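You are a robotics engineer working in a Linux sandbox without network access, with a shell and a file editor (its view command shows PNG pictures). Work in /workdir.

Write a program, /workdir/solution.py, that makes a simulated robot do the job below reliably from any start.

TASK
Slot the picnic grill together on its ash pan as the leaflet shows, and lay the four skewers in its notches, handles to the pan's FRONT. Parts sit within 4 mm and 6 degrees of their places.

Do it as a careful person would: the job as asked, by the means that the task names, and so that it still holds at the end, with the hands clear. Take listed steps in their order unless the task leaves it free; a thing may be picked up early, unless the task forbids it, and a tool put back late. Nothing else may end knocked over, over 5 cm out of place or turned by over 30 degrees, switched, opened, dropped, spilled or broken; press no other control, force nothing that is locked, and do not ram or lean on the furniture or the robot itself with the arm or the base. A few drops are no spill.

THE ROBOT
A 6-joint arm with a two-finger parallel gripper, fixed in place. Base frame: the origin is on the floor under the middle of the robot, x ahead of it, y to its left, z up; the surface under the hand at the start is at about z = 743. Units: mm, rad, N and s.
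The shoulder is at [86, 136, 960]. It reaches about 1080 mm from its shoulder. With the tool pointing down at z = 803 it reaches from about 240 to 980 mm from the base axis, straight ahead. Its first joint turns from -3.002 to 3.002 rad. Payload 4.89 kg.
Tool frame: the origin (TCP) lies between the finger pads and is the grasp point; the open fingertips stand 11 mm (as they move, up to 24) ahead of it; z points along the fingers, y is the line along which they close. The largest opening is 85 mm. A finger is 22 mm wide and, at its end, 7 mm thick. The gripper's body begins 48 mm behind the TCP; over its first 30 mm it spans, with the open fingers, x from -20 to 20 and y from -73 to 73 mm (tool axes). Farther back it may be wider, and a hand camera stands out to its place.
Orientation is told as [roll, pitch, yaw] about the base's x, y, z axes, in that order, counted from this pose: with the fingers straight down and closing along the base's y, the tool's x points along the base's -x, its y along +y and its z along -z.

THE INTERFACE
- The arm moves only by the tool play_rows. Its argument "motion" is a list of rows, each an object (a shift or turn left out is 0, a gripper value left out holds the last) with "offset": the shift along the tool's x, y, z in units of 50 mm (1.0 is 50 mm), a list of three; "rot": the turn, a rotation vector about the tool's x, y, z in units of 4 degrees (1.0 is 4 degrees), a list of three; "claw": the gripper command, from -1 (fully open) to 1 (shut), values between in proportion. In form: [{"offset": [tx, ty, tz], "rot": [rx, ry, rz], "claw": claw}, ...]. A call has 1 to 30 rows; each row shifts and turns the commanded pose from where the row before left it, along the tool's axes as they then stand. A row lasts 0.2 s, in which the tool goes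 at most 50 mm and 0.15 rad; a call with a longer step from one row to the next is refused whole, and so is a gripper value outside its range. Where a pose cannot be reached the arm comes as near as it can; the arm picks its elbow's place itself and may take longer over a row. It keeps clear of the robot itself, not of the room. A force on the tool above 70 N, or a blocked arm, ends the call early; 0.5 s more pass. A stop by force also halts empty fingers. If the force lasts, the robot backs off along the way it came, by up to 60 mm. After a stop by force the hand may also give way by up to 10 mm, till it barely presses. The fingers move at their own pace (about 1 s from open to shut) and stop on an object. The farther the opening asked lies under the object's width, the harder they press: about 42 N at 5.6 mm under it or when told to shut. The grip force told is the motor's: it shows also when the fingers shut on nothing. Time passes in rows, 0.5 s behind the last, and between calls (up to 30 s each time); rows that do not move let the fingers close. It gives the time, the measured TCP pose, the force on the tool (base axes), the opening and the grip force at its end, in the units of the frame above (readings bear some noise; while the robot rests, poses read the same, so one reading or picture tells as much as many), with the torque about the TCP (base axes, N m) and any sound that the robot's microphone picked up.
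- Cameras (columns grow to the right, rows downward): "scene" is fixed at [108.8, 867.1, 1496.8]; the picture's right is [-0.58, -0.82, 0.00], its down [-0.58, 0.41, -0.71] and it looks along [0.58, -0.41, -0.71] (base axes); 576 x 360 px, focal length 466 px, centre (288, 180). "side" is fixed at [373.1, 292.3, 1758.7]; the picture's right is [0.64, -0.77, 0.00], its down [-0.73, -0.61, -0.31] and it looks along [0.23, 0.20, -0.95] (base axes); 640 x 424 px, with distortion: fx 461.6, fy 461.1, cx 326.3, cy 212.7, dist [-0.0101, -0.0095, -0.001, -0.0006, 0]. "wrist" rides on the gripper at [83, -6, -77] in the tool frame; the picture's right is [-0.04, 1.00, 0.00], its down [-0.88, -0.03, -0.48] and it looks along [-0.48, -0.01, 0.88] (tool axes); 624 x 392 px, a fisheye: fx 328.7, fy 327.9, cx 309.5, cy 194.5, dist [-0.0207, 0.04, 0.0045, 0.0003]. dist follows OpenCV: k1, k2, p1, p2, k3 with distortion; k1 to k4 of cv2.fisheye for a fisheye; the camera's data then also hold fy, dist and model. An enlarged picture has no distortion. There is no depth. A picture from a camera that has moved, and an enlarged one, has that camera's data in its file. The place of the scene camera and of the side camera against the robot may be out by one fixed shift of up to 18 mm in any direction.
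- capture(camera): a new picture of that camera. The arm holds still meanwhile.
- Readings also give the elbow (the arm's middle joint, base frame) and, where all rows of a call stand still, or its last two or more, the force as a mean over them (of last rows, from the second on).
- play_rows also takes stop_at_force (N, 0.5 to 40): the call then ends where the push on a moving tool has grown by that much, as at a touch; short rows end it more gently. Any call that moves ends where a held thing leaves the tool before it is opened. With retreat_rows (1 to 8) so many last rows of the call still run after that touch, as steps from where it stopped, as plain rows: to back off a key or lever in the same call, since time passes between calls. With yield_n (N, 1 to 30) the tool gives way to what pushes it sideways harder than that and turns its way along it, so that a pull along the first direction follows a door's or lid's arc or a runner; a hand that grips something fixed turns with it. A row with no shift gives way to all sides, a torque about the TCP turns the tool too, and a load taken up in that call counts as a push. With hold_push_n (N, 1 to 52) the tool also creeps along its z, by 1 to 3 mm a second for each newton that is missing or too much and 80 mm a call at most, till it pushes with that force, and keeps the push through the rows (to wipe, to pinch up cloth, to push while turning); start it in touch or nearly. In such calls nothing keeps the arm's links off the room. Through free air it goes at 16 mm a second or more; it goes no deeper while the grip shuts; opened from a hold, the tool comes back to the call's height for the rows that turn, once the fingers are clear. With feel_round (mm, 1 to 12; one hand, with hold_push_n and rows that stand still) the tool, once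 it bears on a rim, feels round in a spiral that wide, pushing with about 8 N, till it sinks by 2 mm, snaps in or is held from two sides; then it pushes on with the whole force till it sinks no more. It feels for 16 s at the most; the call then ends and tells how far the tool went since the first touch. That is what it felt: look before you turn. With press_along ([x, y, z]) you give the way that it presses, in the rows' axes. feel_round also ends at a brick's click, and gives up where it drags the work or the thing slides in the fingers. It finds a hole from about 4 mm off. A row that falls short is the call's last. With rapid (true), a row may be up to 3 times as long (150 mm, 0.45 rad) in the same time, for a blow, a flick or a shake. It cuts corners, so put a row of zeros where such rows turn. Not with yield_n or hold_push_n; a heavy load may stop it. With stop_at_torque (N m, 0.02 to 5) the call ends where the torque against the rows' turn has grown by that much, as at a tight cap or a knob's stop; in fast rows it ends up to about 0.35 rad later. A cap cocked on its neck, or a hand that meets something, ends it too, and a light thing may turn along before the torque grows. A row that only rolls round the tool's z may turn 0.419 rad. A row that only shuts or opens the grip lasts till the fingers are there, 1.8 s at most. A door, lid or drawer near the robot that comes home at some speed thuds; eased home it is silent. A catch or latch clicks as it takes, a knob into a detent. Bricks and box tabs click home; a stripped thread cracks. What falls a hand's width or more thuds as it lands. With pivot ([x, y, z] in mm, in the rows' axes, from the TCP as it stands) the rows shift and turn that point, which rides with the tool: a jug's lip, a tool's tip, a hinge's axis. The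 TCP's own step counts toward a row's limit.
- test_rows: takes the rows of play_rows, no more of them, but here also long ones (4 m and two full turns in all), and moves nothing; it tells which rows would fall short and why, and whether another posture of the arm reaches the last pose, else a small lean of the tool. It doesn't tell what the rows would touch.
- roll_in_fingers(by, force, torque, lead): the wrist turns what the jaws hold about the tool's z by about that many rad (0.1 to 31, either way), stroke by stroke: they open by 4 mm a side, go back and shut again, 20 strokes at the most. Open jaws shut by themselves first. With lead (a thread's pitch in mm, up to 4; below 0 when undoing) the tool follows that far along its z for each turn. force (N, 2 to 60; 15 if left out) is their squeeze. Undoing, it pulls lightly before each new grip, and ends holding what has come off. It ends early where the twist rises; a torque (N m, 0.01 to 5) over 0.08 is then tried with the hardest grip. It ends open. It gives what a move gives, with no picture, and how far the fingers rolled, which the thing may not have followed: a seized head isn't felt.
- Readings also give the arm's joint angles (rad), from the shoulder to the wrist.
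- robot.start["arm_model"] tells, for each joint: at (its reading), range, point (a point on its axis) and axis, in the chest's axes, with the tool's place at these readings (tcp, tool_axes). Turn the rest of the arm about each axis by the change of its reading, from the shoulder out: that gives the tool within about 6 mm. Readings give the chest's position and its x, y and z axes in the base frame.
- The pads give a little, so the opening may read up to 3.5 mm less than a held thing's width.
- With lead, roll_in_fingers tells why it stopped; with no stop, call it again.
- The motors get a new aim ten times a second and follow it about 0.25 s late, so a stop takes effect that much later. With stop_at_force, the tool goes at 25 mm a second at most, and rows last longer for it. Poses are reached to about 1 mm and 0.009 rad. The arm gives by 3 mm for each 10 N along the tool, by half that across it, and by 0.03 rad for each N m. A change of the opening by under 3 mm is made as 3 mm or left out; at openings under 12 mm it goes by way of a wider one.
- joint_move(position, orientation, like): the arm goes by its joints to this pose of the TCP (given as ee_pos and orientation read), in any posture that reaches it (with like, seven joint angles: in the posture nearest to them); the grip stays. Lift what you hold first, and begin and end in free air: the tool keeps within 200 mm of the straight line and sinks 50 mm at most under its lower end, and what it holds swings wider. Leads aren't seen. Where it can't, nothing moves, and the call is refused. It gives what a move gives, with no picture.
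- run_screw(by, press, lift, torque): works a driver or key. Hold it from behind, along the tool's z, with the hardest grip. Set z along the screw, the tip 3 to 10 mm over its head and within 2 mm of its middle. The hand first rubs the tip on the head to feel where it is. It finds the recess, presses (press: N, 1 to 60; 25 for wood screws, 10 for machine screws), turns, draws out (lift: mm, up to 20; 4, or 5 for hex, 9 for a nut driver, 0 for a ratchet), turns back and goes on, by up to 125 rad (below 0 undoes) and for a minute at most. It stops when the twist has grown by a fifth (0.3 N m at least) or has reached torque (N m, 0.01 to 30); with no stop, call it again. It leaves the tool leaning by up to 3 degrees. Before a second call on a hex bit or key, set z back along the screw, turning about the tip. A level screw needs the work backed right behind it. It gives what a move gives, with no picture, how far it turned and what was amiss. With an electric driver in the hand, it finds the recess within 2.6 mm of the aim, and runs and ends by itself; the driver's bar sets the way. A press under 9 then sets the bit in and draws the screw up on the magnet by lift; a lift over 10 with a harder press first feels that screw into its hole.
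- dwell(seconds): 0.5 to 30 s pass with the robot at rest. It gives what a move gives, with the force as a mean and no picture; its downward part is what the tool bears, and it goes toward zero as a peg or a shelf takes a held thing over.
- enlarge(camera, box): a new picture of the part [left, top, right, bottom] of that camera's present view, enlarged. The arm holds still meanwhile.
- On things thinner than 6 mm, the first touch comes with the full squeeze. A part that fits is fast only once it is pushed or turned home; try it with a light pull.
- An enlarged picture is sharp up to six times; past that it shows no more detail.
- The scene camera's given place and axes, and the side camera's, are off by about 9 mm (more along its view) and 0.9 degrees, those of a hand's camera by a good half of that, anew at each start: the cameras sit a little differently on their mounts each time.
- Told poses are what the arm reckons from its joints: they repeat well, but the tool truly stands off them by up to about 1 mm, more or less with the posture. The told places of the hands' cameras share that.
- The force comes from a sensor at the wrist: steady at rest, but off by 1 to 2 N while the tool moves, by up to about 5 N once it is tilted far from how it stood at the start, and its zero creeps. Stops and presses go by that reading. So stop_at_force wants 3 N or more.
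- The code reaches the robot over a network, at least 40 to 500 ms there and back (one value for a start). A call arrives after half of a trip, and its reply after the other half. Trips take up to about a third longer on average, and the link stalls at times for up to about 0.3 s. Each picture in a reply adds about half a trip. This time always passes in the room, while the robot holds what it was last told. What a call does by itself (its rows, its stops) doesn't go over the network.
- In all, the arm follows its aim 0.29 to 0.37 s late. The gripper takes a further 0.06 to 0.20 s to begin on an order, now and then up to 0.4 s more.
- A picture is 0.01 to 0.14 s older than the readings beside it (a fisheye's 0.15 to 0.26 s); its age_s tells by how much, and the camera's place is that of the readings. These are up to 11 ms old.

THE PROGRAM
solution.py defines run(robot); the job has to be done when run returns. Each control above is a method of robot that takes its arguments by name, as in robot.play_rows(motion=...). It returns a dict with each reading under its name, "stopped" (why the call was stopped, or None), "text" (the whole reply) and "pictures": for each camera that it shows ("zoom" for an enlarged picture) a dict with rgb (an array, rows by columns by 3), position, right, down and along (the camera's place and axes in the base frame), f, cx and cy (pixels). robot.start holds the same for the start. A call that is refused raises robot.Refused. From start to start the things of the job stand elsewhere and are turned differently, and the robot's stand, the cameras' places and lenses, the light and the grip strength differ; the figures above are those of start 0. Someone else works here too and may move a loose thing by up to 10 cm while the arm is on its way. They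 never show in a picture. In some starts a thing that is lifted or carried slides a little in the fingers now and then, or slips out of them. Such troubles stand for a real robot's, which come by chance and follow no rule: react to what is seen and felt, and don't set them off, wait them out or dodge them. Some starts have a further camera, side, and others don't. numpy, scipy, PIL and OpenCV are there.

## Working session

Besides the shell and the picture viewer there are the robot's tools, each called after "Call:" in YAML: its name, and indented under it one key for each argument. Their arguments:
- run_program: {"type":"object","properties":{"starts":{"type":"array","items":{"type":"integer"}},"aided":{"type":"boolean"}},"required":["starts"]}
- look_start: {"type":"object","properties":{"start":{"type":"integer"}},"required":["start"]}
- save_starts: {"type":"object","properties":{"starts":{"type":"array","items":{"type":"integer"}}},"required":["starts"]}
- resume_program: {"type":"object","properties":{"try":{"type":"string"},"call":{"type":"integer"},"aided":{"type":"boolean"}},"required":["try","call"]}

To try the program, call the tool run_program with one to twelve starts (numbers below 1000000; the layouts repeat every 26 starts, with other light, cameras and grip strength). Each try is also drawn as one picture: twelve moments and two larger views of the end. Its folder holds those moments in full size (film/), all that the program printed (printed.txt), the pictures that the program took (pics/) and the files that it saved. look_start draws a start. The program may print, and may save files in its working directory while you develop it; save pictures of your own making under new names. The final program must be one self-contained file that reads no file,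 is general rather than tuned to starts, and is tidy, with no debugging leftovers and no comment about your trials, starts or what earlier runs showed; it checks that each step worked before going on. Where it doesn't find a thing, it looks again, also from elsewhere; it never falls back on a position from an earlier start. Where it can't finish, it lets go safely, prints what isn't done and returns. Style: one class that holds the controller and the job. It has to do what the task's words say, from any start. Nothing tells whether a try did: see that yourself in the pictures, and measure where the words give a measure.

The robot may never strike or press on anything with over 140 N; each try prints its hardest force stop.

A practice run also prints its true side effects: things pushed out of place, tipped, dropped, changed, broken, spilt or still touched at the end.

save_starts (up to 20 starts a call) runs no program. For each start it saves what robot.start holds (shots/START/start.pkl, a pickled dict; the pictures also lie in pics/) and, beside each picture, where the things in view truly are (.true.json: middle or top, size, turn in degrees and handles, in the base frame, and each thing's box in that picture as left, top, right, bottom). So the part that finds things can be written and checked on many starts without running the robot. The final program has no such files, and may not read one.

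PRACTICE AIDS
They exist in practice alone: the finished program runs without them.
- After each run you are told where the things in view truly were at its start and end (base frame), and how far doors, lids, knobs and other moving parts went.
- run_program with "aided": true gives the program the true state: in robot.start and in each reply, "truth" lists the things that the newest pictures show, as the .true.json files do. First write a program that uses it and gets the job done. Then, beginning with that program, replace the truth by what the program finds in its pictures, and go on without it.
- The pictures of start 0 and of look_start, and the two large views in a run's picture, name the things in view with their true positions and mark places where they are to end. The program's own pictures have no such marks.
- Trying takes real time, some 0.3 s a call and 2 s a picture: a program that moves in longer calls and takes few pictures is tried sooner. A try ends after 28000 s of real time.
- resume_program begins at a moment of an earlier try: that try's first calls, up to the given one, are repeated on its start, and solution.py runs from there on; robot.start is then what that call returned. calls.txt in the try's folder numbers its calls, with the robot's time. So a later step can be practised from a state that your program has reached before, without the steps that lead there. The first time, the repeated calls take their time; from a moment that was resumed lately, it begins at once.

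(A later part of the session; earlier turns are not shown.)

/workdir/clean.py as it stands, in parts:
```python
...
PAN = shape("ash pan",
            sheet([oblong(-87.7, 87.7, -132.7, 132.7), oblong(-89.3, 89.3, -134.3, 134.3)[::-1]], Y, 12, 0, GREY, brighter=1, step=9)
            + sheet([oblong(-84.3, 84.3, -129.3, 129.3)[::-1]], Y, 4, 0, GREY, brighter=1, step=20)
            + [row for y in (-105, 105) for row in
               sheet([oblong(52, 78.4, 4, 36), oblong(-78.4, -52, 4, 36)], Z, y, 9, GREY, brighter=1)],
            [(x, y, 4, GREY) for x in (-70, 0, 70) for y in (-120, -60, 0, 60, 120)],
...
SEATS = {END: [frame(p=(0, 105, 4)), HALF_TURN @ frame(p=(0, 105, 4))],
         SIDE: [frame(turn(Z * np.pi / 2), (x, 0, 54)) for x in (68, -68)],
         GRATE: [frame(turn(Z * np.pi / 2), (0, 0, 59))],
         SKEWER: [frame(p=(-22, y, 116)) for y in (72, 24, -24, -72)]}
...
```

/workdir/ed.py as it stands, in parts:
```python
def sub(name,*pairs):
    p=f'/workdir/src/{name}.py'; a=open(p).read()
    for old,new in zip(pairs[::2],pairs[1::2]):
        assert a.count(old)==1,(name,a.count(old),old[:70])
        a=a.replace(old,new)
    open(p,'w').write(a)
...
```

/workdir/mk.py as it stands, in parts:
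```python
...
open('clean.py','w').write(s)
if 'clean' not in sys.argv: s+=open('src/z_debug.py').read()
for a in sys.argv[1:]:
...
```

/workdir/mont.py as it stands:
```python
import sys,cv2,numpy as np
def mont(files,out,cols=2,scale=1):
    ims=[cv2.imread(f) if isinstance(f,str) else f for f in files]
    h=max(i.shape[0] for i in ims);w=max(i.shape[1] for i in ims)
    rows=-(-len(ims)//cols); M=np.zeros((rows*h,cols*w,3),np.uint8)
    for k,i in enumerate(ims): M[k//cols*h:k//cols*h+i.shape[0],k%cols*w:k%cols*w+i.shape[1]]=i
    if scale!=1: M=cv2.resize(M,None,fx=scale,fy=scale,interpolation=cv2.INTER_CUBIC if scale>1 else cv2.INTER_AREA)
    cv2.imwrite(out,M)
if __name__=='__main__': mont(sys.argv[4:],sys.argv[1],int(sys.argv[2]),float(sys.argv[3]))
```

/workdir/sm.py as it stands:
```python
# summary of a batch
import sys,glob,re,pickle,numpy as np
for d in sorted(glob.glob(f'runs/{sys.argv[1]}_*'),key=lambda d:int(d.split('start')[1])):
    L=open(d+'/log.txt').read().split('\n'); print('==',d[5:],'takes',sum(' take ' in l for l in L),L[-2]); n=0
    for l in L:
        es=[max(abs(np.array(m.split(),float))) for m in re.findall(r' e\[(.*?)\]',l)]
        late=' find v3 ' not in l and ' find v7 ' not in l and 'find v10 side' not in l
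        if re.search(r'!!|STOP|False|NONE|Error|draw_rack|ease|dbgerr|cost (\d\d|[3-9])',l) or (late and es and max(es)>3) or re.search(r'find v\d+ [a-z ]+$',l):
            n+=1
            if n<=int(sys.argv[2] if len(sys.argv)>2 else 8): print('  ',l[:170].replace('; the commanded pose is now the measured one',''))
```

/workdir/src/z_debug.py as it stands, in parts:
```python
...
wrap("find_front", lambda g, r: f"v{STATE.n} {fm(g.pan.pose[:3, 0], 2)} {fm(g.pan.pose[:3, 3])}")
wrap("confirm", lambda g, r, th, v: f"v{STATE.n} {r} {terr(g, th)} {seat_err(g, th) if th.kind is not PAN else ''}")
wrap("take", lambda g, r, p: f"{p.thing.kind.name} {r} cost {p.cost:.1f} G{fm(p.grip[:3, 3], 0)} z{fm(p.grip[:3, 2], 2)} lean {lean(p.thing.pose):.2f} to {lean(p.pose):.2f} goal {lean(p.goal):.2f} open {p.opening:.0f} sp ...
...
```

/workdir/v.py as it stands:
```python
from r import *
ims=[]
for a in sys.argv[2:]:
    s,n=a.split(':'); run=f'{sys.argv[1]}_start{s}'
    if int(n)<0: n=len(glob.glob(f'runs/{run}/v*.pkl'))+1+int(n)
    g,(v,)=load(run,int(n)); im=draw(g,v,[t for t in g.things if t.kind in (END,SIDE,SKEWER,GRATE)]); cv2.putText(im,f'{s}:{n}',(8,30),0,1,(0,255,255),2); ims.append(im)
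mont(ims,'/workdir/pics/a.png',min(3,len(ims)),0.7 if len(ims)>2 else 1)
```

```bash
cd /workdir && python3 sm.py 020 14
```

```text
== 020_start0 takes 9 2198#586 END cpu 59 mem 386
   141#63 take end plate True cost 4.6 G[20 0 118] z[-0.66 0.00 -0.75] lean 0.09 to -0.09 goal 0.00 open 22 spare 23 off[-1.3 0.2 1.0] w2.0 g35.9 F[2.9 0.6 1.7] 
   218#96 take end plate True cost 4.3 G[30 0 97] z[-0.18 0.00 -0.98] lean 0.09 to -0.09 goal -0.00 open 23 spare 23 off[-0.3 0.5 1.2] w2.0 g36.3 F[0.4 0.3 -0.4] 
   763#245 ease_out [2.4 -14.9 2.1][-0.3 -1.8 -1.6] 
   1058#294 ease_out [3.6 -14.7 0.5][-0.9 0.4 -1.3] 
   1355#343 ease_out [3.3 -15.1 -0.3][-2.0 -1.0 -0.9] 
   1621#388 ease_out [3.0 -15.7 0.8][-1.5 -0.3 -1.5] 
   1871#431 ease_out [1.5 -16.5 0.4][-2.1 0.2 -1.1] 
   1983#485 confirm v64 False ske s0.12 t0/0 e[-7.1 -14.8 0.3] y4.5  
== 020_start4 takes 11 2513#658 END cpu 71 mem 386
   847#251 ease_out [2.1 -15.0 1.2][-0.4 -1.8 -0.3] 
   1141#298 ease_out [1.9 -15.1 0.1][-0.6 -1.8 0.2] 
   1435#345 ease_out [1.3 -16.1 0.0][-0.6 -0.5 0.2] 
   1712#390 ease_out [-0.1 -15.3 0.7][-0.5 -1.4 0.5] 
   1972#433 ease_out [-2.2 -16.1 0.2][-0.2 -0.8 0.5] 
   2034#457 confirm v57 False ske s0.07 t0/0 e[-1.8 22.8 -0.4] y1.8  
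   2248#540 take skewer True cost 6.0 G[-125 6 18] z[0.56 -0.26 -0.78] lean -0.00 to -0.00 goal 0.00 open 24 spare 126 off[-2.3 0.4 -0.7] w14.7 g45.0 F[3.7 -2.0 0.5] 
   2265#548 check_grip v81 ske s0.55 t9/2 e[-4.9 0.6 14.3] y0.7 G[-119.4 -1.8 -5.5] z[0.68 -0.23 -0.69] 
== 020_start5 takes 9 704#344 END cpu 51 mem 385
   84#37 find v16 skewer ske s0.87 t0/0 e[-1.5 1.0 2.7] y-0.2; ske s0.80 t0/0 e[-2.0 0.5 2.6] y-0.1; ske s0.75 t0/0 e[-1.7 -0.3 2.6] y0.1; ske s0.72 t45/0 e[-2.2 -0.2 3.4] y
   681#332 confirm v83 False ash s0.29 t0/0 e[-2.1 0.2 0.5] y0.1  
   690#338 find v86 ash pan  
== 020_start6 takes 6 966#398 END cpu 160 mem 386
   400#167 !! ['heard: thud', 'stopped in row 6: the held thing left the tool'] [510.2, 561.0, 947.9]
   400#167 travel STOP [17 142 1] F[-0.4 -0.5 0.8] 
   400#167 put False left[16.8 141.8 109.4] F[-0.4 -0.5 0.8] held False 
   507#196 drag cost 10.9 by [-133 15 0] 
   546#214 confirm dbgerr KeyError(Thing(name='plate rack', edges=array([[-145.94594595, -140.        ,    4.        , ...,    0.        ,
   580#225 take side plate True cost 11.2 G[-8 12 33] z[0.24 -0.97 0.10] lean 2.08 to 2.08 goal 1.17 open 78 spare 321 off[-1.3 5.2 -11.7] w48.8 g25.3 F[-4.0 2.2 10.7] 
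   584#227 !! ['stopped in row 8: the held thing left the tool'] [425.3, 578.9, 787.6]
   584#227 lift False F[-2.7 0.2 -0.1] 
   626#247 confirm dbgerr KeyError(Thing(name='plate rack', edges=array([[-145.94594595, -140.        ,    4.        , ...,    0.        ,
   661#260 take side plate False cost 8.8 G[16 -15 34] z[-0.24 0.97 -0.02] lean -1.79 to -1.79 goal -1.17 open 78 spare 331 off[0.7 1.2 -58.0] w78.0 g0.1 F[-2.5 -0.4 -0.7] 
   685#272 confirm dbgerr KeyError(Thing(name='plate rack', edges=array([[-145.94594595, -140.        ,    4.        , ...,    0.        ,
   696#276 confirm v81 False sid s0.03 t103/90 e[71.7 -43.6 8.0] y-69.6  
   739#296 plan NONE 1 sid s0.91 t90/90 e[0.1 0.5 0.2] y0.2 
   739#296 plan NONE 2 sid s0.91 t90/90 e[0.1 0.5 0.2] y0.2 
== 020_start22 takes 9 1164#378 END cpu 56 mem 386
   804#236 ease_out [0.9 -15.2 1.0][-0.1 -0.1 0.0] 
== 020_start25 takes 9 1748#495 END cpu 63 mem 387
   77#32 find v13 side plate sid s0.67 t0/0 e[-0.5 0.0 -3.5] y-0.1; sid s0.64 t0/0 e[-0.5 0.1 -3.4] y-0.2 
   77#32 find v13 end plate end s0.65 t1/1 e[-0.0 0.2 -5.3] y0.0; end s0.71 t1/1 e[0.7 0.4 -3.9] y0.0 
   822#246 ease_out [2.2 -14.9 0.7][-0.4 0.4 -0.5] 
   1117#293 ease_out [2.1 -15.2 0.6][-0.6 0.1 -0.9] 
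   1221#316 !! ['stopped: the force on the tool passed its limit at 70 N (the readings are from after the stop); the commanded '] [558.3, -64.9, 767.0]
   1340#332 ease_out [11.3 -17.9 17.7][-0.6 0.8 -1.5] 
   1400#356 confirm v55 True gra s0.42 t3/16 e[4.5 0.3 24.7] y0.9 seat[-0.6 -2.2 -2.8] a3.3 
   1410#360 confirm v57 False ske s0.21 t0/0 e[-4.3 -13.7 0.1] y1.8  
== 020_start74 takes 5 1336#394 END cpu 54 mem 386
   73#32 find v13 end plate end s0.64 t1/1 e[0.1 -0.3 -3.4] y0.3; end s0.75 t1/1 e[-0.2 0.1 -3.1] y0.3 
   134#55 confirm v26 True end s0.76 t1/1 e[0.6 -0.2 -3.3] y0.3  
   222#90 confirm v32 True end s0.73 t1/1 e[0.4 -0.5 -3.4] y0.1  
   824#259 ease_out [1.2 -15.0 -0.4][-1.1 -1.3 -0.7] 
   1111#306 ease_out [0.6 -16.1 0.2][-0.4 0.1 0.1] 
   1134#313 grill_stands v53 False 
   1144#318 confirm v55 False ash s0.11 t0/0 e[-0.5 -0.6 -0.8] y0.2  
   1155#324 find v58 ash pan  
   1169#330 find v61 ash pan  
   1184#336 find v64 ash pan  
   1199#342 find v67 ash pan  
   1214#348 find v70 ash pan  
   1229#354 find v73 ash pan  
   1243#360 find v76 ash pan  
== 020_start77 takes 9 1638#514 END cpu 67 mem 386
   751#251 ease_out [1.1 -14.5 -0.5][-0.3 -0.7 0.4] 
   1045#300 ease_out [0.4 -14.8 1.2][-0.4 -0.6 0.2] 
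   1274#341 ease_out [-0.9 -14.1 1.4][-0.2 -0.1 0.1] 
   1335#368 confirm v57 False ske s0.20 t0/0 e[-7.2 13.7 0.0] y0.9  
   1614#502 confirm v90 False ash s0.29 t0/0 e[-0.8 0.2 0.1] y0.3  
   1624#508 find v93 ash pan  
```

```bash
cd /workdir && grep -v "strain" runs/020_start25/log.txt | sed -n '/take grate/,/confirm v57/p' | cut -c1-220; echo; sed -n '/1117#293/,/1400#356/p' runs/020_start25/log.txt | cut -c1-150; echo; grep -v strain runs/020_start74/log.txt | tail -22 | cut -c1-200; cat r.py
```

```text
508#197 take grate True cost 0.1 G[0 0 29] z[0.00 0.00 -1.00] lean 0.03 to 0.03 goal -0.00 open 24 spare 182 off[0.3 -0.4 0.4] w4.1 g18.3 F[0.2 -0.3 0.2] 
822#246 ease_out [2.2 -14.9 0.7][-0.4 0.4 -0.5] 
1117#293 ease_out [2.1 -15.2 0.6][-0.6 0.1 -0.9] 
1221#316 !! ['stopped: the force on the tool passed its limit at 70 N (the readings are from after the stop); the commanded '] [558.3, -64.9, 767.0]
1340#332 ease_out [11.3 -17.9 17.7][-0.6 0.8 -1.5] 
1369#343 check_grip v53 gra s0.76 t14/14 e[0.0 -0.0 -0.4] y0.3 G[-4.7 0.0 46.9] z[0.01 0.00 -1.00] 
1384#348 put True left[-0.5 0.7 -5.4] F[-0.1 0.0 -5.5] held True 
1400#356 confirm v55 True ash s0.41 t0/0 e[-0.5 -0.2 -0.1] y-0.3  
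1400#356 confirm v55 True gra s0.42 t3/16 e[4.5 0.3 24.7] y0.9 seat[-0.6 -2.2 -2.8] a3.3 
1410#360 confirm v57 False ske s0.21 t0/0 e[-4.3 -13.7 0.1] y1.8  

1117#293 ease_out [2.1 -15.2 0.6][-0.6 0.1 -0.9] 
1119#294 strain [-0.6 0.0 -1.2][-0.05 0.07 0.30][559.1 -73.9 770.9] 
1129#300 strain [-0.4 -2.1 -1.4][-0.13 -0.17 -0.03][557.5 -59.5 781.8] 
1133#302 strain [-2.5 0.1 8.9][-0.09 0.01 -0.02][557.5 -59.5 781.7] 
1137#304 strain [-2.9 0.3 12.5][-0.07 0.02 -0.02][557.9 -59.7 778.8] 
1140#306 strain [-0.4 1.9 12.9][-0.01 -0.04 0.01][558.3 -59.9 775.9] 
1159#308 strain [-0.7 -0.6 12.9][-0.07 -0.03 0.02][558.5 -59.8 771.5] 
1177#310 strain [0.5 7.0 15.1][0.03 -0.07 0.04][558.4 -60.9 768.3] 
1195#312 strain [-0.7 7.8 22.5][0.08 0.16 0.13][559.0 -62.5 768.5] 
1212#314 strain [-1.7 8.4 27.7][0.04 0.28 0.14][559.3 -63.4 768.4] 
1221#316 !! ['stopped: the force on the tool passed its limit at 70 N (the readings are from after the stop); the commanded '] [558.3, -64.9, 767.0]
1221#316 strain [0.3 8.3 27.3][0.29 -0.15 0.05][558.3 -64.9 767.0] 
1238#318 strain [-0.5 2.1 1.4][0.28 -0.30 0.03][559.0 -65.7 767.1] 
1256#320 strain [-1.5 4.4 9.7][0.35 -0.12 0.03][559.1 -67.0 766.9] 
1275#322 strain [-2.8 7.4 20.0][0.35 0.04 -0.02][559.7 -69.0 766.8] 
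1293#324 strain [-2.6 3.6 7.8][0.10 -0.18 0.04][561.1 -72.1 767.0] 
1311#326 strain [-3.5 6.9 17.8][0.08 0.01 0.06][561.7 -73.5 766.8] 
1329#328 strain [-2.9 7.9 22.7][0.13 0.07 0.07][561.8 -74.5 766.7] 
1340#332 ease_out [11.3 -17.9 17.7][-0.6 0.8 -1.5] 
1342#333 strain [-0.6 0.9 -1.4][0.06 -0.06 -0.02][568.3 -76.7 788.0] 
1350#335 strain [-0.1 0.2 -6.1][-0.04 -0.04 -0.02][568.7 -76.6 824.0] 
1369#343 check_grip v53 gra s0.76 t14/14 e[0.0 -0.0 -0.4] y0.3 G[-4.7 0.0 46.9] z[0.01 0.00 -1.00] 
1384#348 put True left[-0.5 0.7 -5.4] F[-0.1 0.0 -5.5] held True 
1400#356 confirm v55 True ash s0.41 t0/0 e[-0.5 -0.2 -0.1] y-0.3  

488#199 confirm v50 True ash s0.39 t0/0 e[-0.5 -0.6 -0.8] y0.2  
488#199 confirm v50 True sid s0.70 t0/0 e[-0.1 -0.1 -1.1] y0.2 seat[-0.5 -0.1 0.0] a0.2 
488#199 confirm v50 True sid s0.77 t0/0 e[0.2 0.1 -1.9] y-0.0 seat[-0.4 -0.4 -0.8] a0.5 
498#203 confirm v52 True gra s0.90 t2/1 e[-0.3 -0.6 -1.5] y-0.2  
521#210 take grate True cost 0.1 G[0 0 29] z[0.00 0.00 -1.00] lean 0.03 to 0.03 goal -0.00 open 24 spare 182 off[-0.2 0.1 -0.2] w3.9 g25.4 F[0.2 0.6 0.2] 
824#259 ease_out [1.2 -15.0 -0.4][-1.1 -1.3 -0.7] 
1111#306 ease_out [0.6 -16.1 0.2][-0.4 0.1 0.1] 
1134#313 grill_stands v53 False 
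1144#318 confirm v55 False ash s0.11 t0/0 e[-0.5 -0.6 -0.8] y0.2  
1155#324 find v58 ash pan  
1169#330 find v61 ash pan  
1184#336 find v64 ash pan  
1199#342 find v67 ash pan  
1214#348 find v70 ash pan  
1229#354 find v73 ash pan  
1243#360 find v76 ash pan  
1258#366 find v79 ash pan  
1273#372 find v82 ash pan  
1288#378 find v85 ash pan  
1304#384 find v88 ash pan  
1319#390 find v91 ash pan  
1336#394 END cpu 54 mem 386
# offline restore of a logged view
import pickle,glob,sys,cv2,numpy as np,time
from mont import mont
exec(open('/workdir/clean.py').read())
KINDS={k.name:k for k in (PAN,END,SIDE,GRATE,SKEWER,RACK)}
def raw(run,n): return pickle.load(open(f'/workdir/runs/{run}/v{n:03d}.pkl','rb'))
def load(run,*ns):
    g=Grill.__new__(Grill); views=[]
    for n in ns:
        d=raw(run,n); vars(g).update(d['state']); g.lenses=d['lenses']; g.chance=np.random.default_rng(0); g.last_seen={}; g.fallen=set(); g.bad_grips=getattr(g,'bad_grips',[]); g.bare=getattr(g,'bare',[])
        g.things=[Thing(kind=KINDS[k],pose=p,tries=0,h=h) for k,p,h in d['things']]
        g.held=next((t for t in g.things if t.h),None); g.pan=next(iter(g.known(PAN)),None)
        l=dict(d['lens']); l['rgb']=cv2.imdecode(l['rgb'],1); v=g.develop(l,d['camera']); v.truth=g.truth=d['truth']; views.append(v)
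    return g,views
def bgr(v): return np.ascontiguousarray(v.lens['rgb'][...,::-1])
def fm(v,d=1): return "["+" ".join(f"{x:.{d}f}" for x in v)+"]"
def tru(truth,kind): return [t for t in truth if {'skewer':'flat skewer'}.get(kind.name,kind.name) in t['name']]
def terr(g,th):
    c=g.points(th,th.kind.middle); l=tru(g.truth,th.kind)
    o=f"{th.kind.name[:3]} s{getattr(th,'support',0):.2f} t{np.degrees(np.arccos(np.clip(th.pose[2,2],-1,1))):.0f}"
    if not l: return o
    t=min(l,key=lambda t:np.linalg.norm(c-t['centre'])); per=360 if th.kind in(END,SKEWER) else 180
    dy=(np.degrees(np.arctan2(th.pose[1,0],th.pose[0,0]))-t['yaw']-(90 if th.kind in(PAN,SKEWER,RACK) else 0)+per/2)%per-per/2
    return o+f"/{t['tilt']} e{fm(c-t['centre'])} y{dy:.1f}"
def draw(g,v,things=None):
    im=bgr(v).copy(); im[v.hidden>0]//=2; im[v.hidden>0,0]+=60
    for th in g.things if things is None else things:
        m=g.match(th,v,1.2)
        if not m: continue
        ok=set(m.found[m.close]); uv=pixels(v.lens,at(inv(g.eye(v)),g.points(th,th.kind.edges[m.seen,:3])))
        for i,p in zip(m.seen,uv): cv2.circle(im,tuple((p*8).astype(int).tolist()),9,(0,255,0) if i in ok else (255,0,255),-1,cv2.LINE_AA,3)
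    return im
if __name__=='__main__':
    ims=[]
    for n in sys.argv[2:]:
        g,(v,)=load(sys.argv[1],int(n)); ims.append(draw(g,v))
    mont(ims,'/workdir/pics/a.png',min(3,len(ims)),0.75 if len(ims)>2 else 1)
```

```bash
cd /workdir && python3 v.py 020 25:52 25:53 25:54 25:55 74:53 74:54 74:55 5:82 5:83
```

```text
(no output)
```

View /workdir/pics/a.png

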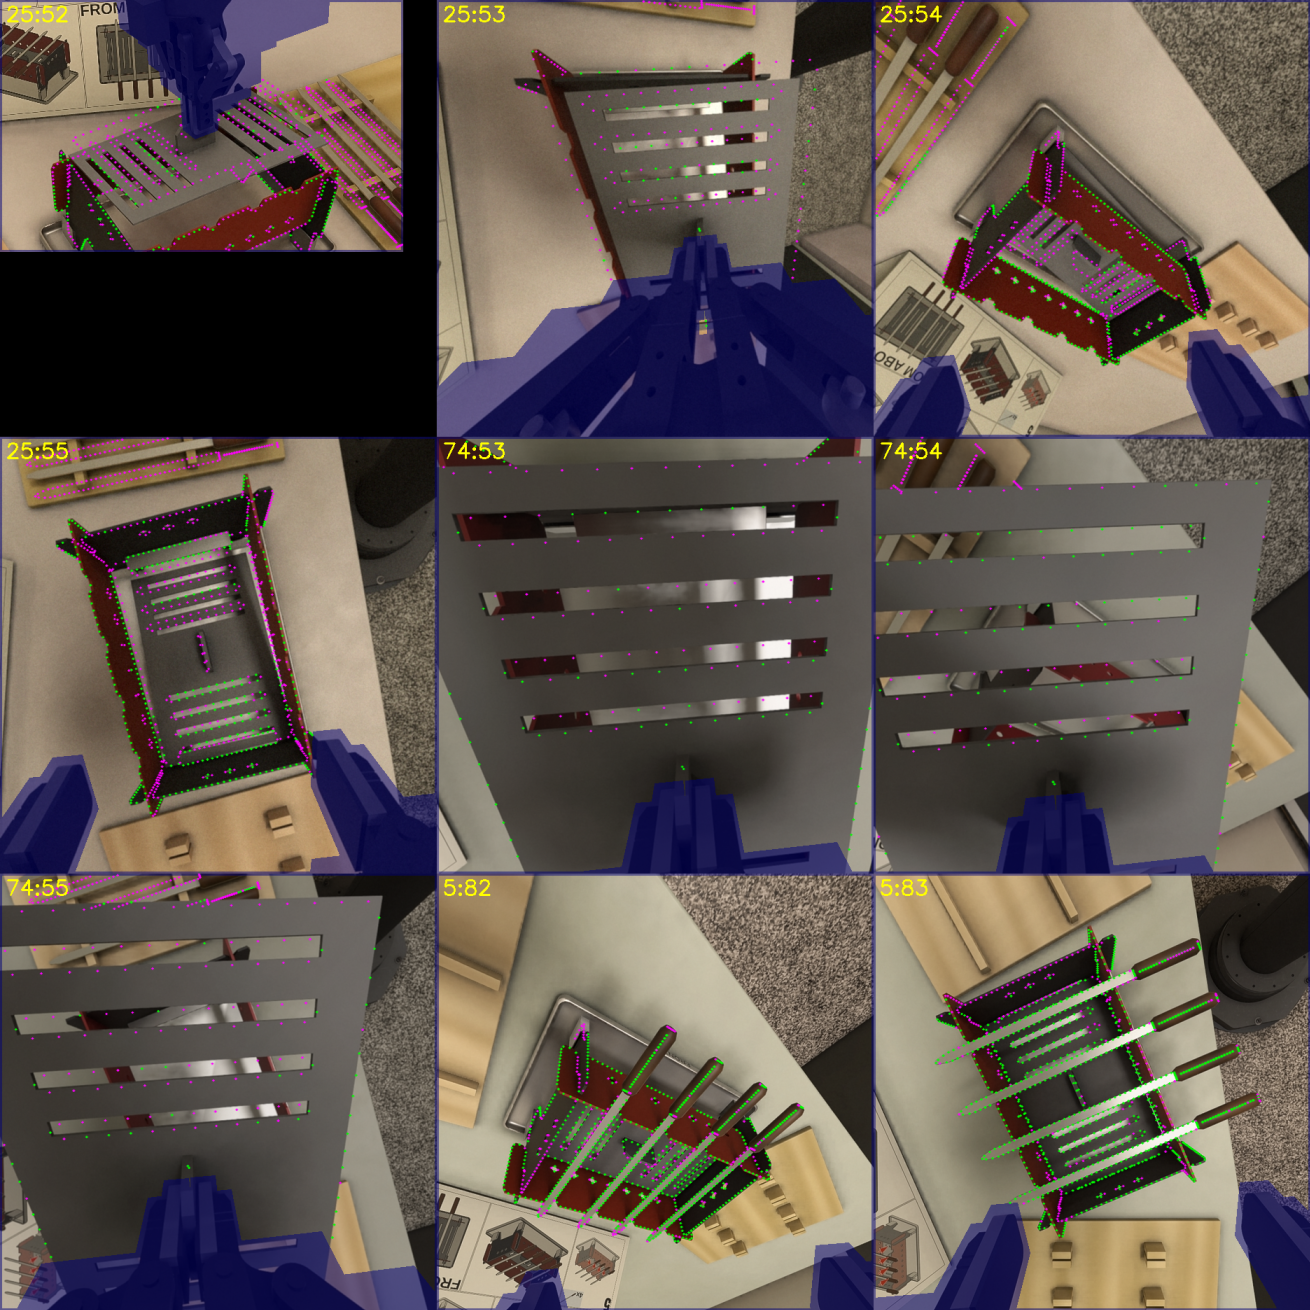

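```bash
cd /workdir && grep -l "grill_stands" runs/*/log.txt | while read f; do echo $f; grep -A1 "grill_stands" $f | cut -c1-120 | head -4; done; grep -h "confirm.* gra .*seat" runs/01[4-9]*/log.txt runs/02*/log.txt | awk '{print $6}' | sort | tr '\n' ' '; echo; grep -v strain runs/020_start6/log.txt | sed -n '/400#167/,$p' | cut -c1-190 | head -40
```

```text
runs/017_start57/log.txt
158#67 grill_stands v27 0.87 
164#70 check_grip v28 end s0.86 t15/15 e[-1.0 -0.0 0.2] y-0.6 G[-0.3 0.0 101.9] z[0.51 0.00 -0.86] 
--
245#100 grill_stands v33 0.73 
runs/017_start58/log.txt
153#67 grill_stands v27 0.90 
160#70 check_grip v28 end s0.77 t14/13 e[0.0 -0.4 0.1] y0.3 G[0.1 0.0 88.0] z[0.35 0.00 -0.94] 
runs/017_start67/log.txt
174#67 grill_stands v27 0.93 
182#70 check_grip v28 end s0.81 t14/14 e[0.0 0.1 -0.2] y-0.2 G[-0.8 0.0 98.5] z[0.35 0.00 -0.94] 
--
271#100 grill_stands v33 0.80 
runs/017_start72/log.txt
161#67 grill_stands v27 0.76 
168#70 check_grip v28 end s0.84 t15/15 e[-0.4 -0.1 1.1] y-0.5 G[-0.8 0.0 93.6] z[0.18 0.00 -0.98] 
--
240#99 grill_stands v33 0.80 
runs/017_start73/log.txt
171#68 grill_stands v27 0.96 
171#69 check_grip v28 end s0.77 t0/0 e[1.0 -0.1 -0.6] y-0.1 G[0.2 0.0 93.2] z[0.35 0.00 -0.94] 
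--
357#150 grill_stands v47 0.84 
runs/017_start75/log.txt
168#68 grill_stands v27 0.93 
168#69 check_grip v28 end s0.85 t0/1 e[0.3 -0.4 0.1] y-0.4 G[0.4 0.0 89.3] z[0.00 0.00 -1.00] 
--
238#97 grill_stands v33 0.81 
runs/017_start81/log.txt
157#67 grill_stands v27 0.00 
157#69 check_grip v29 ske s0.53 t1/1 e[1.5 -1.0 -1.1] y0.2 G[-83.4 0.0 21.3] z[0.01 0.00 -1.00] 
--
222#93 grill_stands v32 0.80 
runs/017_start85/log.txt
165#67 grill_stands v27 0.54 
165#69 check_grip v29 ske s0.41 t1/1 e[0.9 -0.5 -0.2] y0.6 G[-87.9 0.0 18.5] z[0.02 0.00 -1.00] 
--
228#92 grill_stands v32 0.88 
runs/020_start74/log.txt
1134#313 grill_stands v53 False 
1144#318 confirm v55 False ash s0.11 t0/0 e[-0.5 -0.6 -0.8] y0.2  
s0.42 s0.71 s0.72 s0.74 s0.74 s0.76 s0.76 s0.76 s0.76 s0.78 s0.78 s0.79 s0.79 s0.79 s0.79 s0.80 s0.80 s0.80 s0.80 s0.80 s0.81 s0.81 s0.81 s0.81 s0.81 s0.81 s0.82 s0.82 s0.82 s0.83 s0.83 s0.83 s0.84 s0.84 s0.84 s0.84 s0.84 s0.84 
400#167 !! ['heard: thud', 'stopped in row 6: the held thing left the tool; the commanded pose is now the measured one'] [510.2, 561.0, 947.9]
400#167 travel STOP [17 142 1] F[-0.4 -0.5 0.8] 
400#167 put False left[16.8 141.8 109.4] F[-0.4 -0.5 0.8] held False 
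412#174 confirm v46 True ash s0.53 t0/0 e[0.8 0.3 0.5] y0.5  
412#174 confirm v46 True sid s0.73 t0/0 e[0.5 0.3 0.3] y-0.4 seat[0.4 -0.5 0.1] a0.2 
423#180 find v49 side plate sid s0.88 t111/110 e[0.5 0.8 0.5] y0.5 
439#186 confirm v52 True sid s0.86 t111/110 e[0.8 0.8 0.5] y0.5  
439#186 find v52 plate rack pla s0.51 t0/0 e[1.1 0.8 -0.4] y0.2 
453#190 confirm v54 True sid s0.91 t111/110 e[0.6 0.5 0.6] y0.5  
507#196 drag cost 10.9 by [-133 15 0] 
520#202 confirm v56 True ash s0.50 t0/0 e[0.9 0.4 0.4] y0.5  
520#202 confirm v56 True sid s0.74 t0/0 e[0.6 0.5 0.1] y-0.4 seat[0.5 -0.6 -0.0] a0.3 
530#208 find v59 side plate sid s0.84 t120/119 e[0.0 0.8 0.3] y0.4 
546#214 confirm v62 True sid s0.85 t119/119 e[0.2 0.6 0.1] y0.3  
546#214 confirm dbgerr KeyError(Thing(name='plate rack', edges=array([[-145.94594595, -140.        ,    4.        , ...,    0.        ,
           4.        ,    0.        ],
       [-137.83783784, -140.        ,    4.        , ...,    0.        ,
           4.        ,    0.        ],
       [-129.72972973, -140.        ,    4.        , ...,    0.        ,
           4.        ,    0.        ],
       ...,
       [  54.        ,  110.        ,   18.        , ...,    0.        ,
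           4.        ,    0.        ],
       [  48.        ,  103.75      ,   18.        , ...,    0.        ,
           4.        ,    0.        ],
       [  48.        ,   91.25      ,   18.        , ...,    0.        ,
           4.        ,    0.        ]], shape=(208, 15)), faces=array([[-140., -130.,    8.,    4.],
       [-140.,  -65.,    8.,    4.],
       [-140.,    0.,    8.,    4.],
       [-140.,   65.,    8.,    4.],
       [-140.,  130.,    8.,    4.],
       [ -90., -130.,    8.,    4.],
       [ -90.,  -65.,    8.,    4.],
       [ -90.,    0.,    8.,    4.],
       [ -90.,   65.,    8.,    4.],
       [ -90.,  130.,    8.,    4.],
       [   0., -130.,    8.,    4.],
       [   0.,  -65.,    8.,    4.],
       [   0.,    0.,    8.,    4.],
       [   0.,   65.,    8.,    4.],
```

View /workdir/runs/020_start6/film.png

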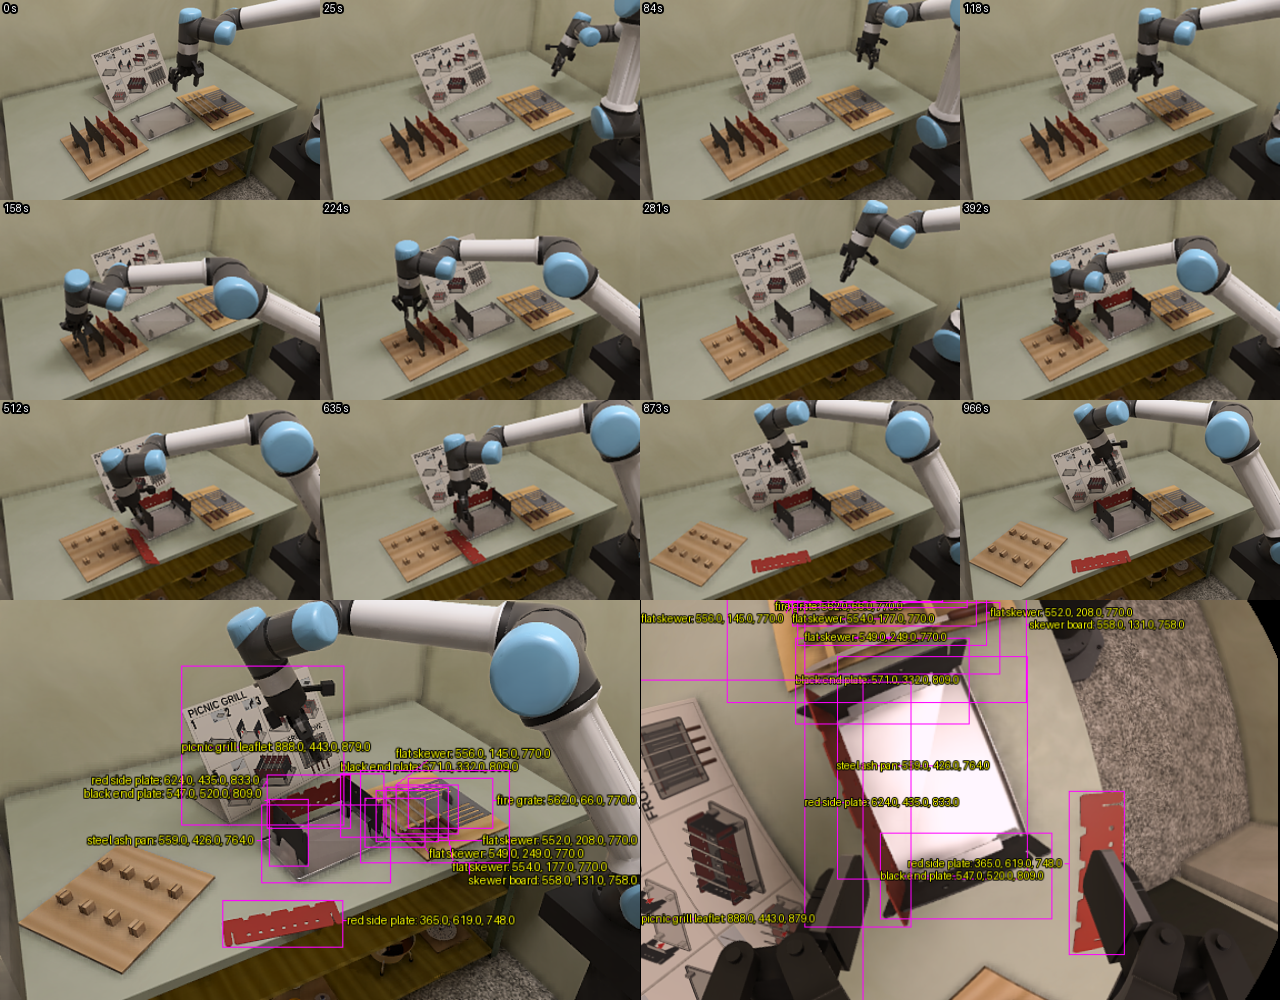

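```bash
cd /workdir && python3 - <<'E'
import ed
ed.sub('src/z_debug.py', "if th.kind is not PAN else", "if th.kind in SEATS else")
E
cat ed.py; sed -n '250,262p' runs/020_start6/calls.txt | cut -c1-260; grep -E "^[0-9]+#" runs/020_start6/log.txt | sed -n '/580#225/,/739#296/p' | grep -v dbgerr | cut -c1-200; python3 v.py 020 6:54 6:64 6:72 6:73 6:74 6:77 6:78 6:79 6:84
```

```text
def sub(name,*pairs):
    p=f'/workdir/src/{name}.py'; a=open(p).read()
    for old,new in zip(pairs[::2],pairs[1::2]):
        assert a.count(old)==1,(name,a.count(old),old[:70])
        a=a.replace(old,new)
    open(p,'w').write(a)
def method(name,meth,text):
    import re
    p=f'/workdir/src/{name}.py'; a=open(p).read()
    m=re.search(rf'    def {meth}\(.*?(?=\n    def |\n    # ---|\n\ndef |\Z)',a,re.S); assert m,meth
    open(p,'w').write(a[:m.start()]+text.strip('\n')+('\n' if text else '')+a[m.end()+(0 if text else 1):])
250 635.0 s play_rows
251 635.1 s enlarge
252 640.4 s play_rows
253 643.5 s play_rows
254 649.1 s play_rows
255 652.3 s play_rows
256 653.5 s play_rows
257 654.7 s dwell
258 657.0 s play_rows
259 659.0 s play_rows
260 661.2 s play_rows
261 666.4 s play_rows
262 669.1 s play_rows
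580#225 take side plate True cost 11.2 G[-8 12 33] z[0.24 -0.97 0.10] lean 2.08 to 2.08 goal 1.17 open 78 spare 321 off[-1.3 5.2 -11.7] w48.8 g25.3 F[-4.0 2.2 10.7] 
581#226 strain [-5.3 7.2 22.0][-0.38 -0.11 0.33][425.4 584.3 790.2] 
584#227 !! ['stopped in row 8: the held thing left the tool; the commanded pose is now the measured one'] [425.3, 578.9, 787.6]
584#227 lift False F[-2.7 0.2 -0.1] 
600#235 confirm v66 True ash s0.55 t0/0 e[-0.0 0.3 0.4] y0.4  
600#235 confirm v66 True sid s0.74 t0/0 e[0.6 0.3 0.2] y-0.5 seat[0.3 -0.5 -0.0] a0.2 
611#241 find v69 side plate sid s0.83 t103/102 e[0.7 0.4 0.9] y0.4 
635#251 confirm v74 True sid s0.86 t103/102 e[0.7 0.4 1.0] y0.4  
661#260 take side plate False cost 8.8 G[16 -15 34] z[-0.24 0.97 -0.02] lean -1.79 to -1.79 goal -1.17 open 78 spare 331 off[0.7 1.2 -58.0] w78.0 g0.1 F[-2.5 -0.4 -0.7] 
673#266 confirm v76 True ash s0.50 t0/0 e[0.1 0.2 0.4] y0.4  
673#266 confirm v76 True sid s0.74 t0/0 e[0.9 0.0 0.1] y-0.4 seat[0.3 -0.6 -0.1] a0.3 
685#272 find v79 plate rack pla s0.48 t0/0 e[1.0 0.4 -0.6] y-0.3 
696#276 confirm v81 False sid s0.03 t103/90 e[71.7 -43.6 8.0] y-69.6  
706#282 find v84 side plate sid s0.87 t90/90 e[-0.1 0.7 0.1] y0.2 
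716#286 confirm v86 True ash s0.52 t0/0 e[0.2 0.1 0.4] y0.4  
716#286 confirm v86 True sid s0.74 t0/0 e[0.9 -0.0 0.2] y-0.4 seat[0.3 -0.5 0.0] a0.2 
728#292 find v89 plate rack pla s0.54 t0/0 e[1.1 0.3 -0.6] y-0.3 
739#296 confirm v91 True sid s0.91 t90/90 e[0.1 0.5 0.2] y0.2  Traceback (most recent call last):
  File "<stdin>", line 2, in <module>
  File "/workdir/ed.py", line 2, in sub
    p=f'/workdir/src/{name}.py'; a=open(p).read()
                                   ~~~~^^^
FileNotFoundError: [Errno 2] No such file or directory: '/workdir/src/src/z_debug.py.py'
```

View /workdir/pics/a.png

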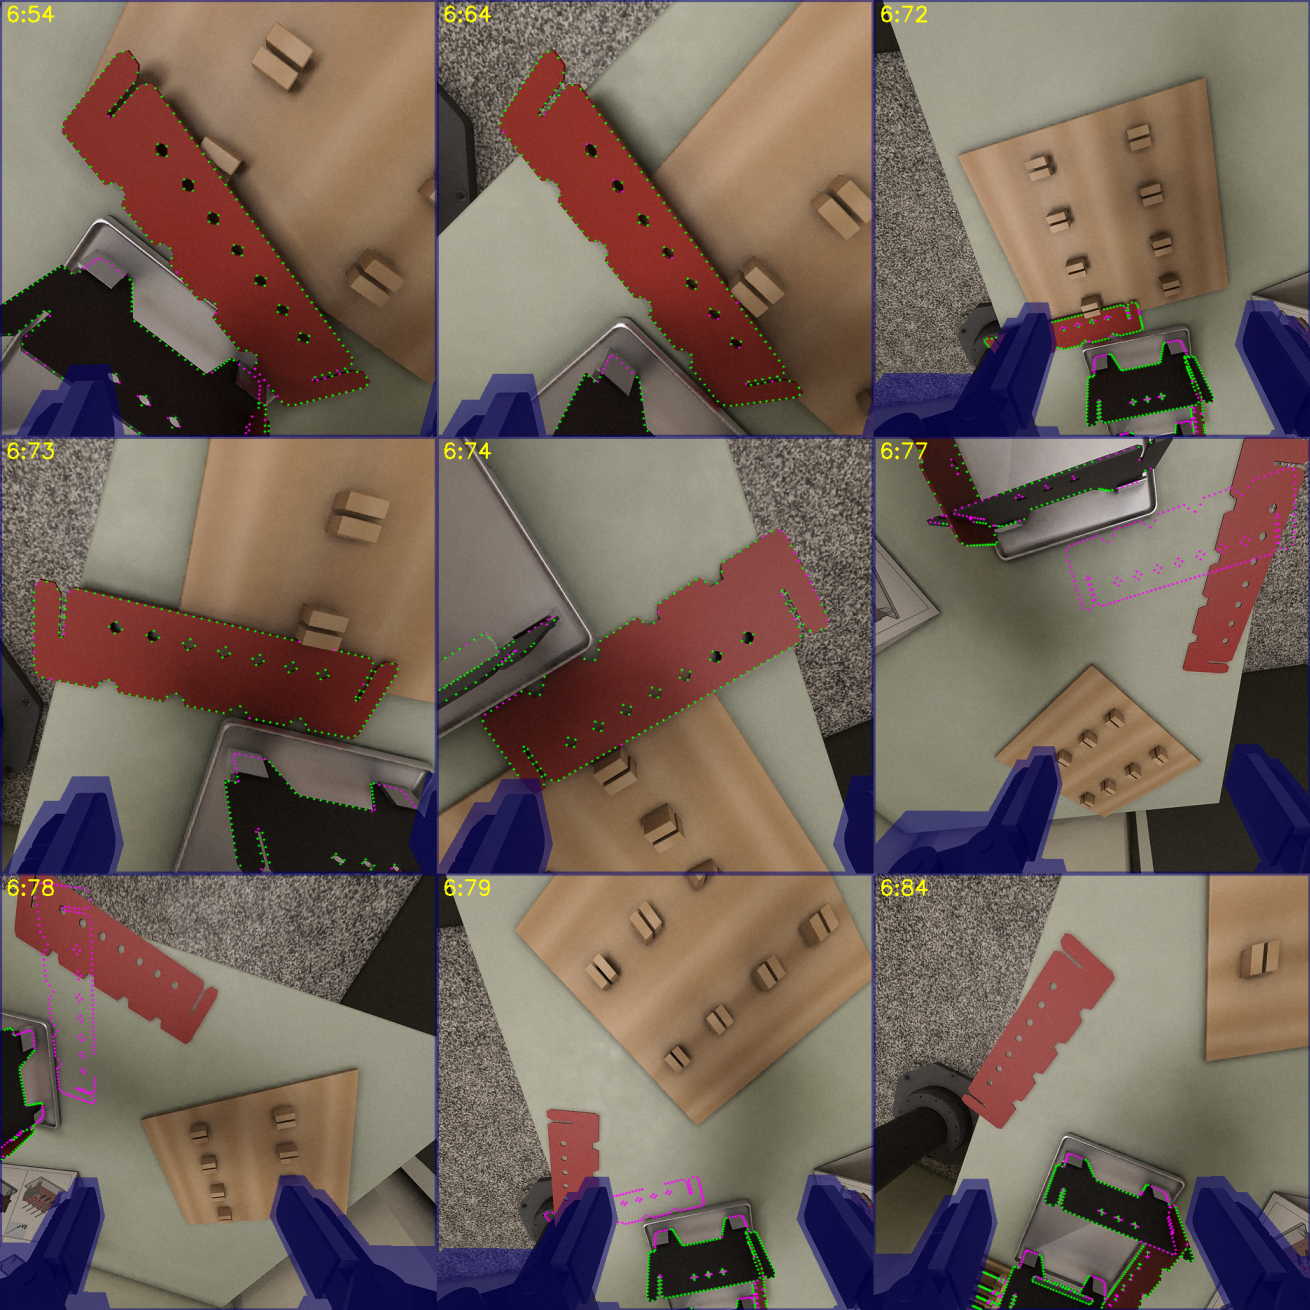

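```bash
cd /workdir && python3 - <<'E'
import ed
ed.sub('z_debug', "if th.kind is not PAN else", "if th.kind in SEATS else")
E
for f in runs/020_start*/log.txt runs/018_start*/log.txt; do grep -A1 "check_grip.* gra " $f | cut -c1-130 | tr '\n' ' '; echo; done; sed -n '340,352p' runs/020_start25/calls.txt | tr '\n' ';'; cat t19.py t20.py
```

```text
1888#439 check_grip v53 gra s0.79 t0/0 e[0.2 -0.3 -0.3] y0.5 G[4.9 0.0 30.9] z[0.00 0.00 -1.00]  1898#442 put True left[0.1 0.3 0.1] F[-2.0 0.2 -3.5] held True  
829#245 check_grip v53 gra s0.89 t0/0 e[-0.1 0.1 0.2] y-0.1 G[-1.4 0.0 36.3] z[0.00 0.00 -1.00]  840#248 put True left[-0.4 0.6 -0.7] F[0.2 0.4 -2.4] held True  
1369#343 check_grip v53 gra s0.76 t14/14 e[0.0 -0.0 -0.4] y0.3 G[-4.7 0.0 46.9] z[0.01 0.00 -1.00]  1384#348 put True left[-0.5 0.7 -5.4] F[-0.1 0.0 -5.5] held True  
1996#442 check_grip v53 gra s0.88 t0/0 e[-0.1 -0.7 -0.2] y0.4 G[3.3 0.0 29.7] z[-0.01 0.00 -1.00]  2008#445 put True left[0.0 0.3 -0.3] F[-0.6 -0.1 -2.1] held True  
437#205 check_grip v53 gra s0.91 t0/0 e[-0.7 -0.2 0.3] y-0.1 G[0.6 0.0 29.0] z[0.00 0.00 -1.00]  446#208 put True left[0.4 -0.2 0.6] F[1.3 -0.4 -3.7] held True  


1301#352 check_grip v53 gra s0.78 t28/28 e[-0.3 0.1 -1.9] y0.4 G[4.2 0.0 32.4] z[0.01 0.00 -1.00]  1313#356 put True left[0.2 -0.8 -1.6] F[-0.3 0.2 -2.1] held True  
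2245#601 check_grip v57 gra s0.81 t0/0 e[-0.3 0.2 -0.5] y0.4 G[1.7 0.0 25.1] z[-0.00 0.00 -1.00]  2255#604 put True left[0.9 -0.1 1.4] F[-1.7 0.2 -3.3] held True  
779#373 check_grip v70 gra s0.88 t28/28 e[0.2 0.5 0.9] y-0.0 G[-0.5 0.0 28.2] z[0.00 0.00 -1.00]  792#377 put True left[-0.1 -0.3 -1.0] F[0.2 0.2 -1.3] held True  
987#471 check_grip v74 gra s0.80 t29/28 e[1.6 0.4 1.3] y0.1 G[1.2 0.0 25.9] z[-0.01 0.00 -1.00]  1001#475 put True left[0.6 -0.4 1.7] F[0.5 0.1 -3.1] held True  

1132#330 check_grip v63 gra s0.82 t14/14 e[-0.7 -1.3 -3.3] y0.1 G[-0.3 0.0 29.7] z[0.00 0.00 -1.00]  1145#334 put True left[1.0 0.8 -1.8] F[-0.1 0.2 -3.1] held True  

534#262 check_grip v53 gra s0.73 t14/14 e[0.1 0.7 3.0] y-0.0 G[-0.9 0.0 27.0] z[-0.02 0.00 -1.00]  546#266 put True left[-0.0 0.3 1.9] F[-0.5 -0.1 -1.8] held True  
525#231 check_grip v53 gra s0.69 t1/1 e[-0.0 0.3 -0.0] y0.3 G[0.1 0.0 29.0] z[0.00 0.00 -1.00]  535#234 put True left[0.8 0.1 0.3] F[1.2 -0.8 -0.6] held True  
340 1366.7 s play_rows;341 1368.7 s play_rows;342 1369.2 s enlarge;343 1370.0 s enlarge;344 1372.9 s play_rows;345 1375.0 s play_rows;346 1377.7 s play_rows;347 1379.2 s play_rows;348 1384.3 s play_rows;349 1386.0 s play_rows;350 1388.5 s play_rows;351 1390.8 s play_rows;352 1393.9 s play_rows;from r import *
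def show(run,n,kind):
    g,v=load(run,n)
    for th in g.loose(kind):
        t=time.time(); p=g.plan(th,g.goals(th)); print(run,n,terr(g,th),len(g.known(RACK)),'%.1fs'%(time.time()-t),p and (round(p.cost,1),fm(p.grip[:3,3],0),fm(p.grip[:3,2],2),round(lean(th.pose),2),round(lean(p.pose),2),round(p.opening),fm((p.pose@p.grip)[:3,2],2),'goal',round(lean(p.goal),2),fm(p.goal[:3,3],0)))
        k=0
        while p and p.goal[2,2]<0.9 and k<3:
            th.pose=p.goal; k+=1; t=time.time(); p=g.plan(th,g.goals(th)); print('    then','%.1fs'%(time.time()-t),p and (round(p.cost,1),fm(p.grip[:3,3],0),fm(p.grip[:3,2],2),round(lean(p.pose),2),round(p.opening),fm((p.pose@p.grip)[:3,2],2),'goal',round(lean(p.goal),2),fm(p.goal[:3,3],0)))
if __name__=='__main__':
  show('018_start22',52,END); show('018_start4',66,SIDE); show('018_start4',80,SIDE); show('018_start0',26,END); show('018_start1',26,END); show('018_start14',26,END)
from t19 import *
def sl(run,n,kind):
    g,v=load(run,n); th=g.loose(kind)[0]; t=time.time(); G=g.goals(th); p=g.plan(th,G); S=g.slides(th,G); s=g.plan(th,S,g.presses(th))
    print(run,p and round(p.cost,1),len(g.known(RACK)),[(int(c),fm((q-th.pose)[:2,3],0)) for c,q in S],s and (round(s.cost,1),fm((s.goal-th.pose)[:2,3],0)),round(time.time()-t))
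if __name__=='__main__':
  sl('019_start21',77,SIDE); sl('019_start7',128,SIDE); sl('019_start14',56,END); show('019_start18',81,END); sl('019_start1',134,SIDE)
```

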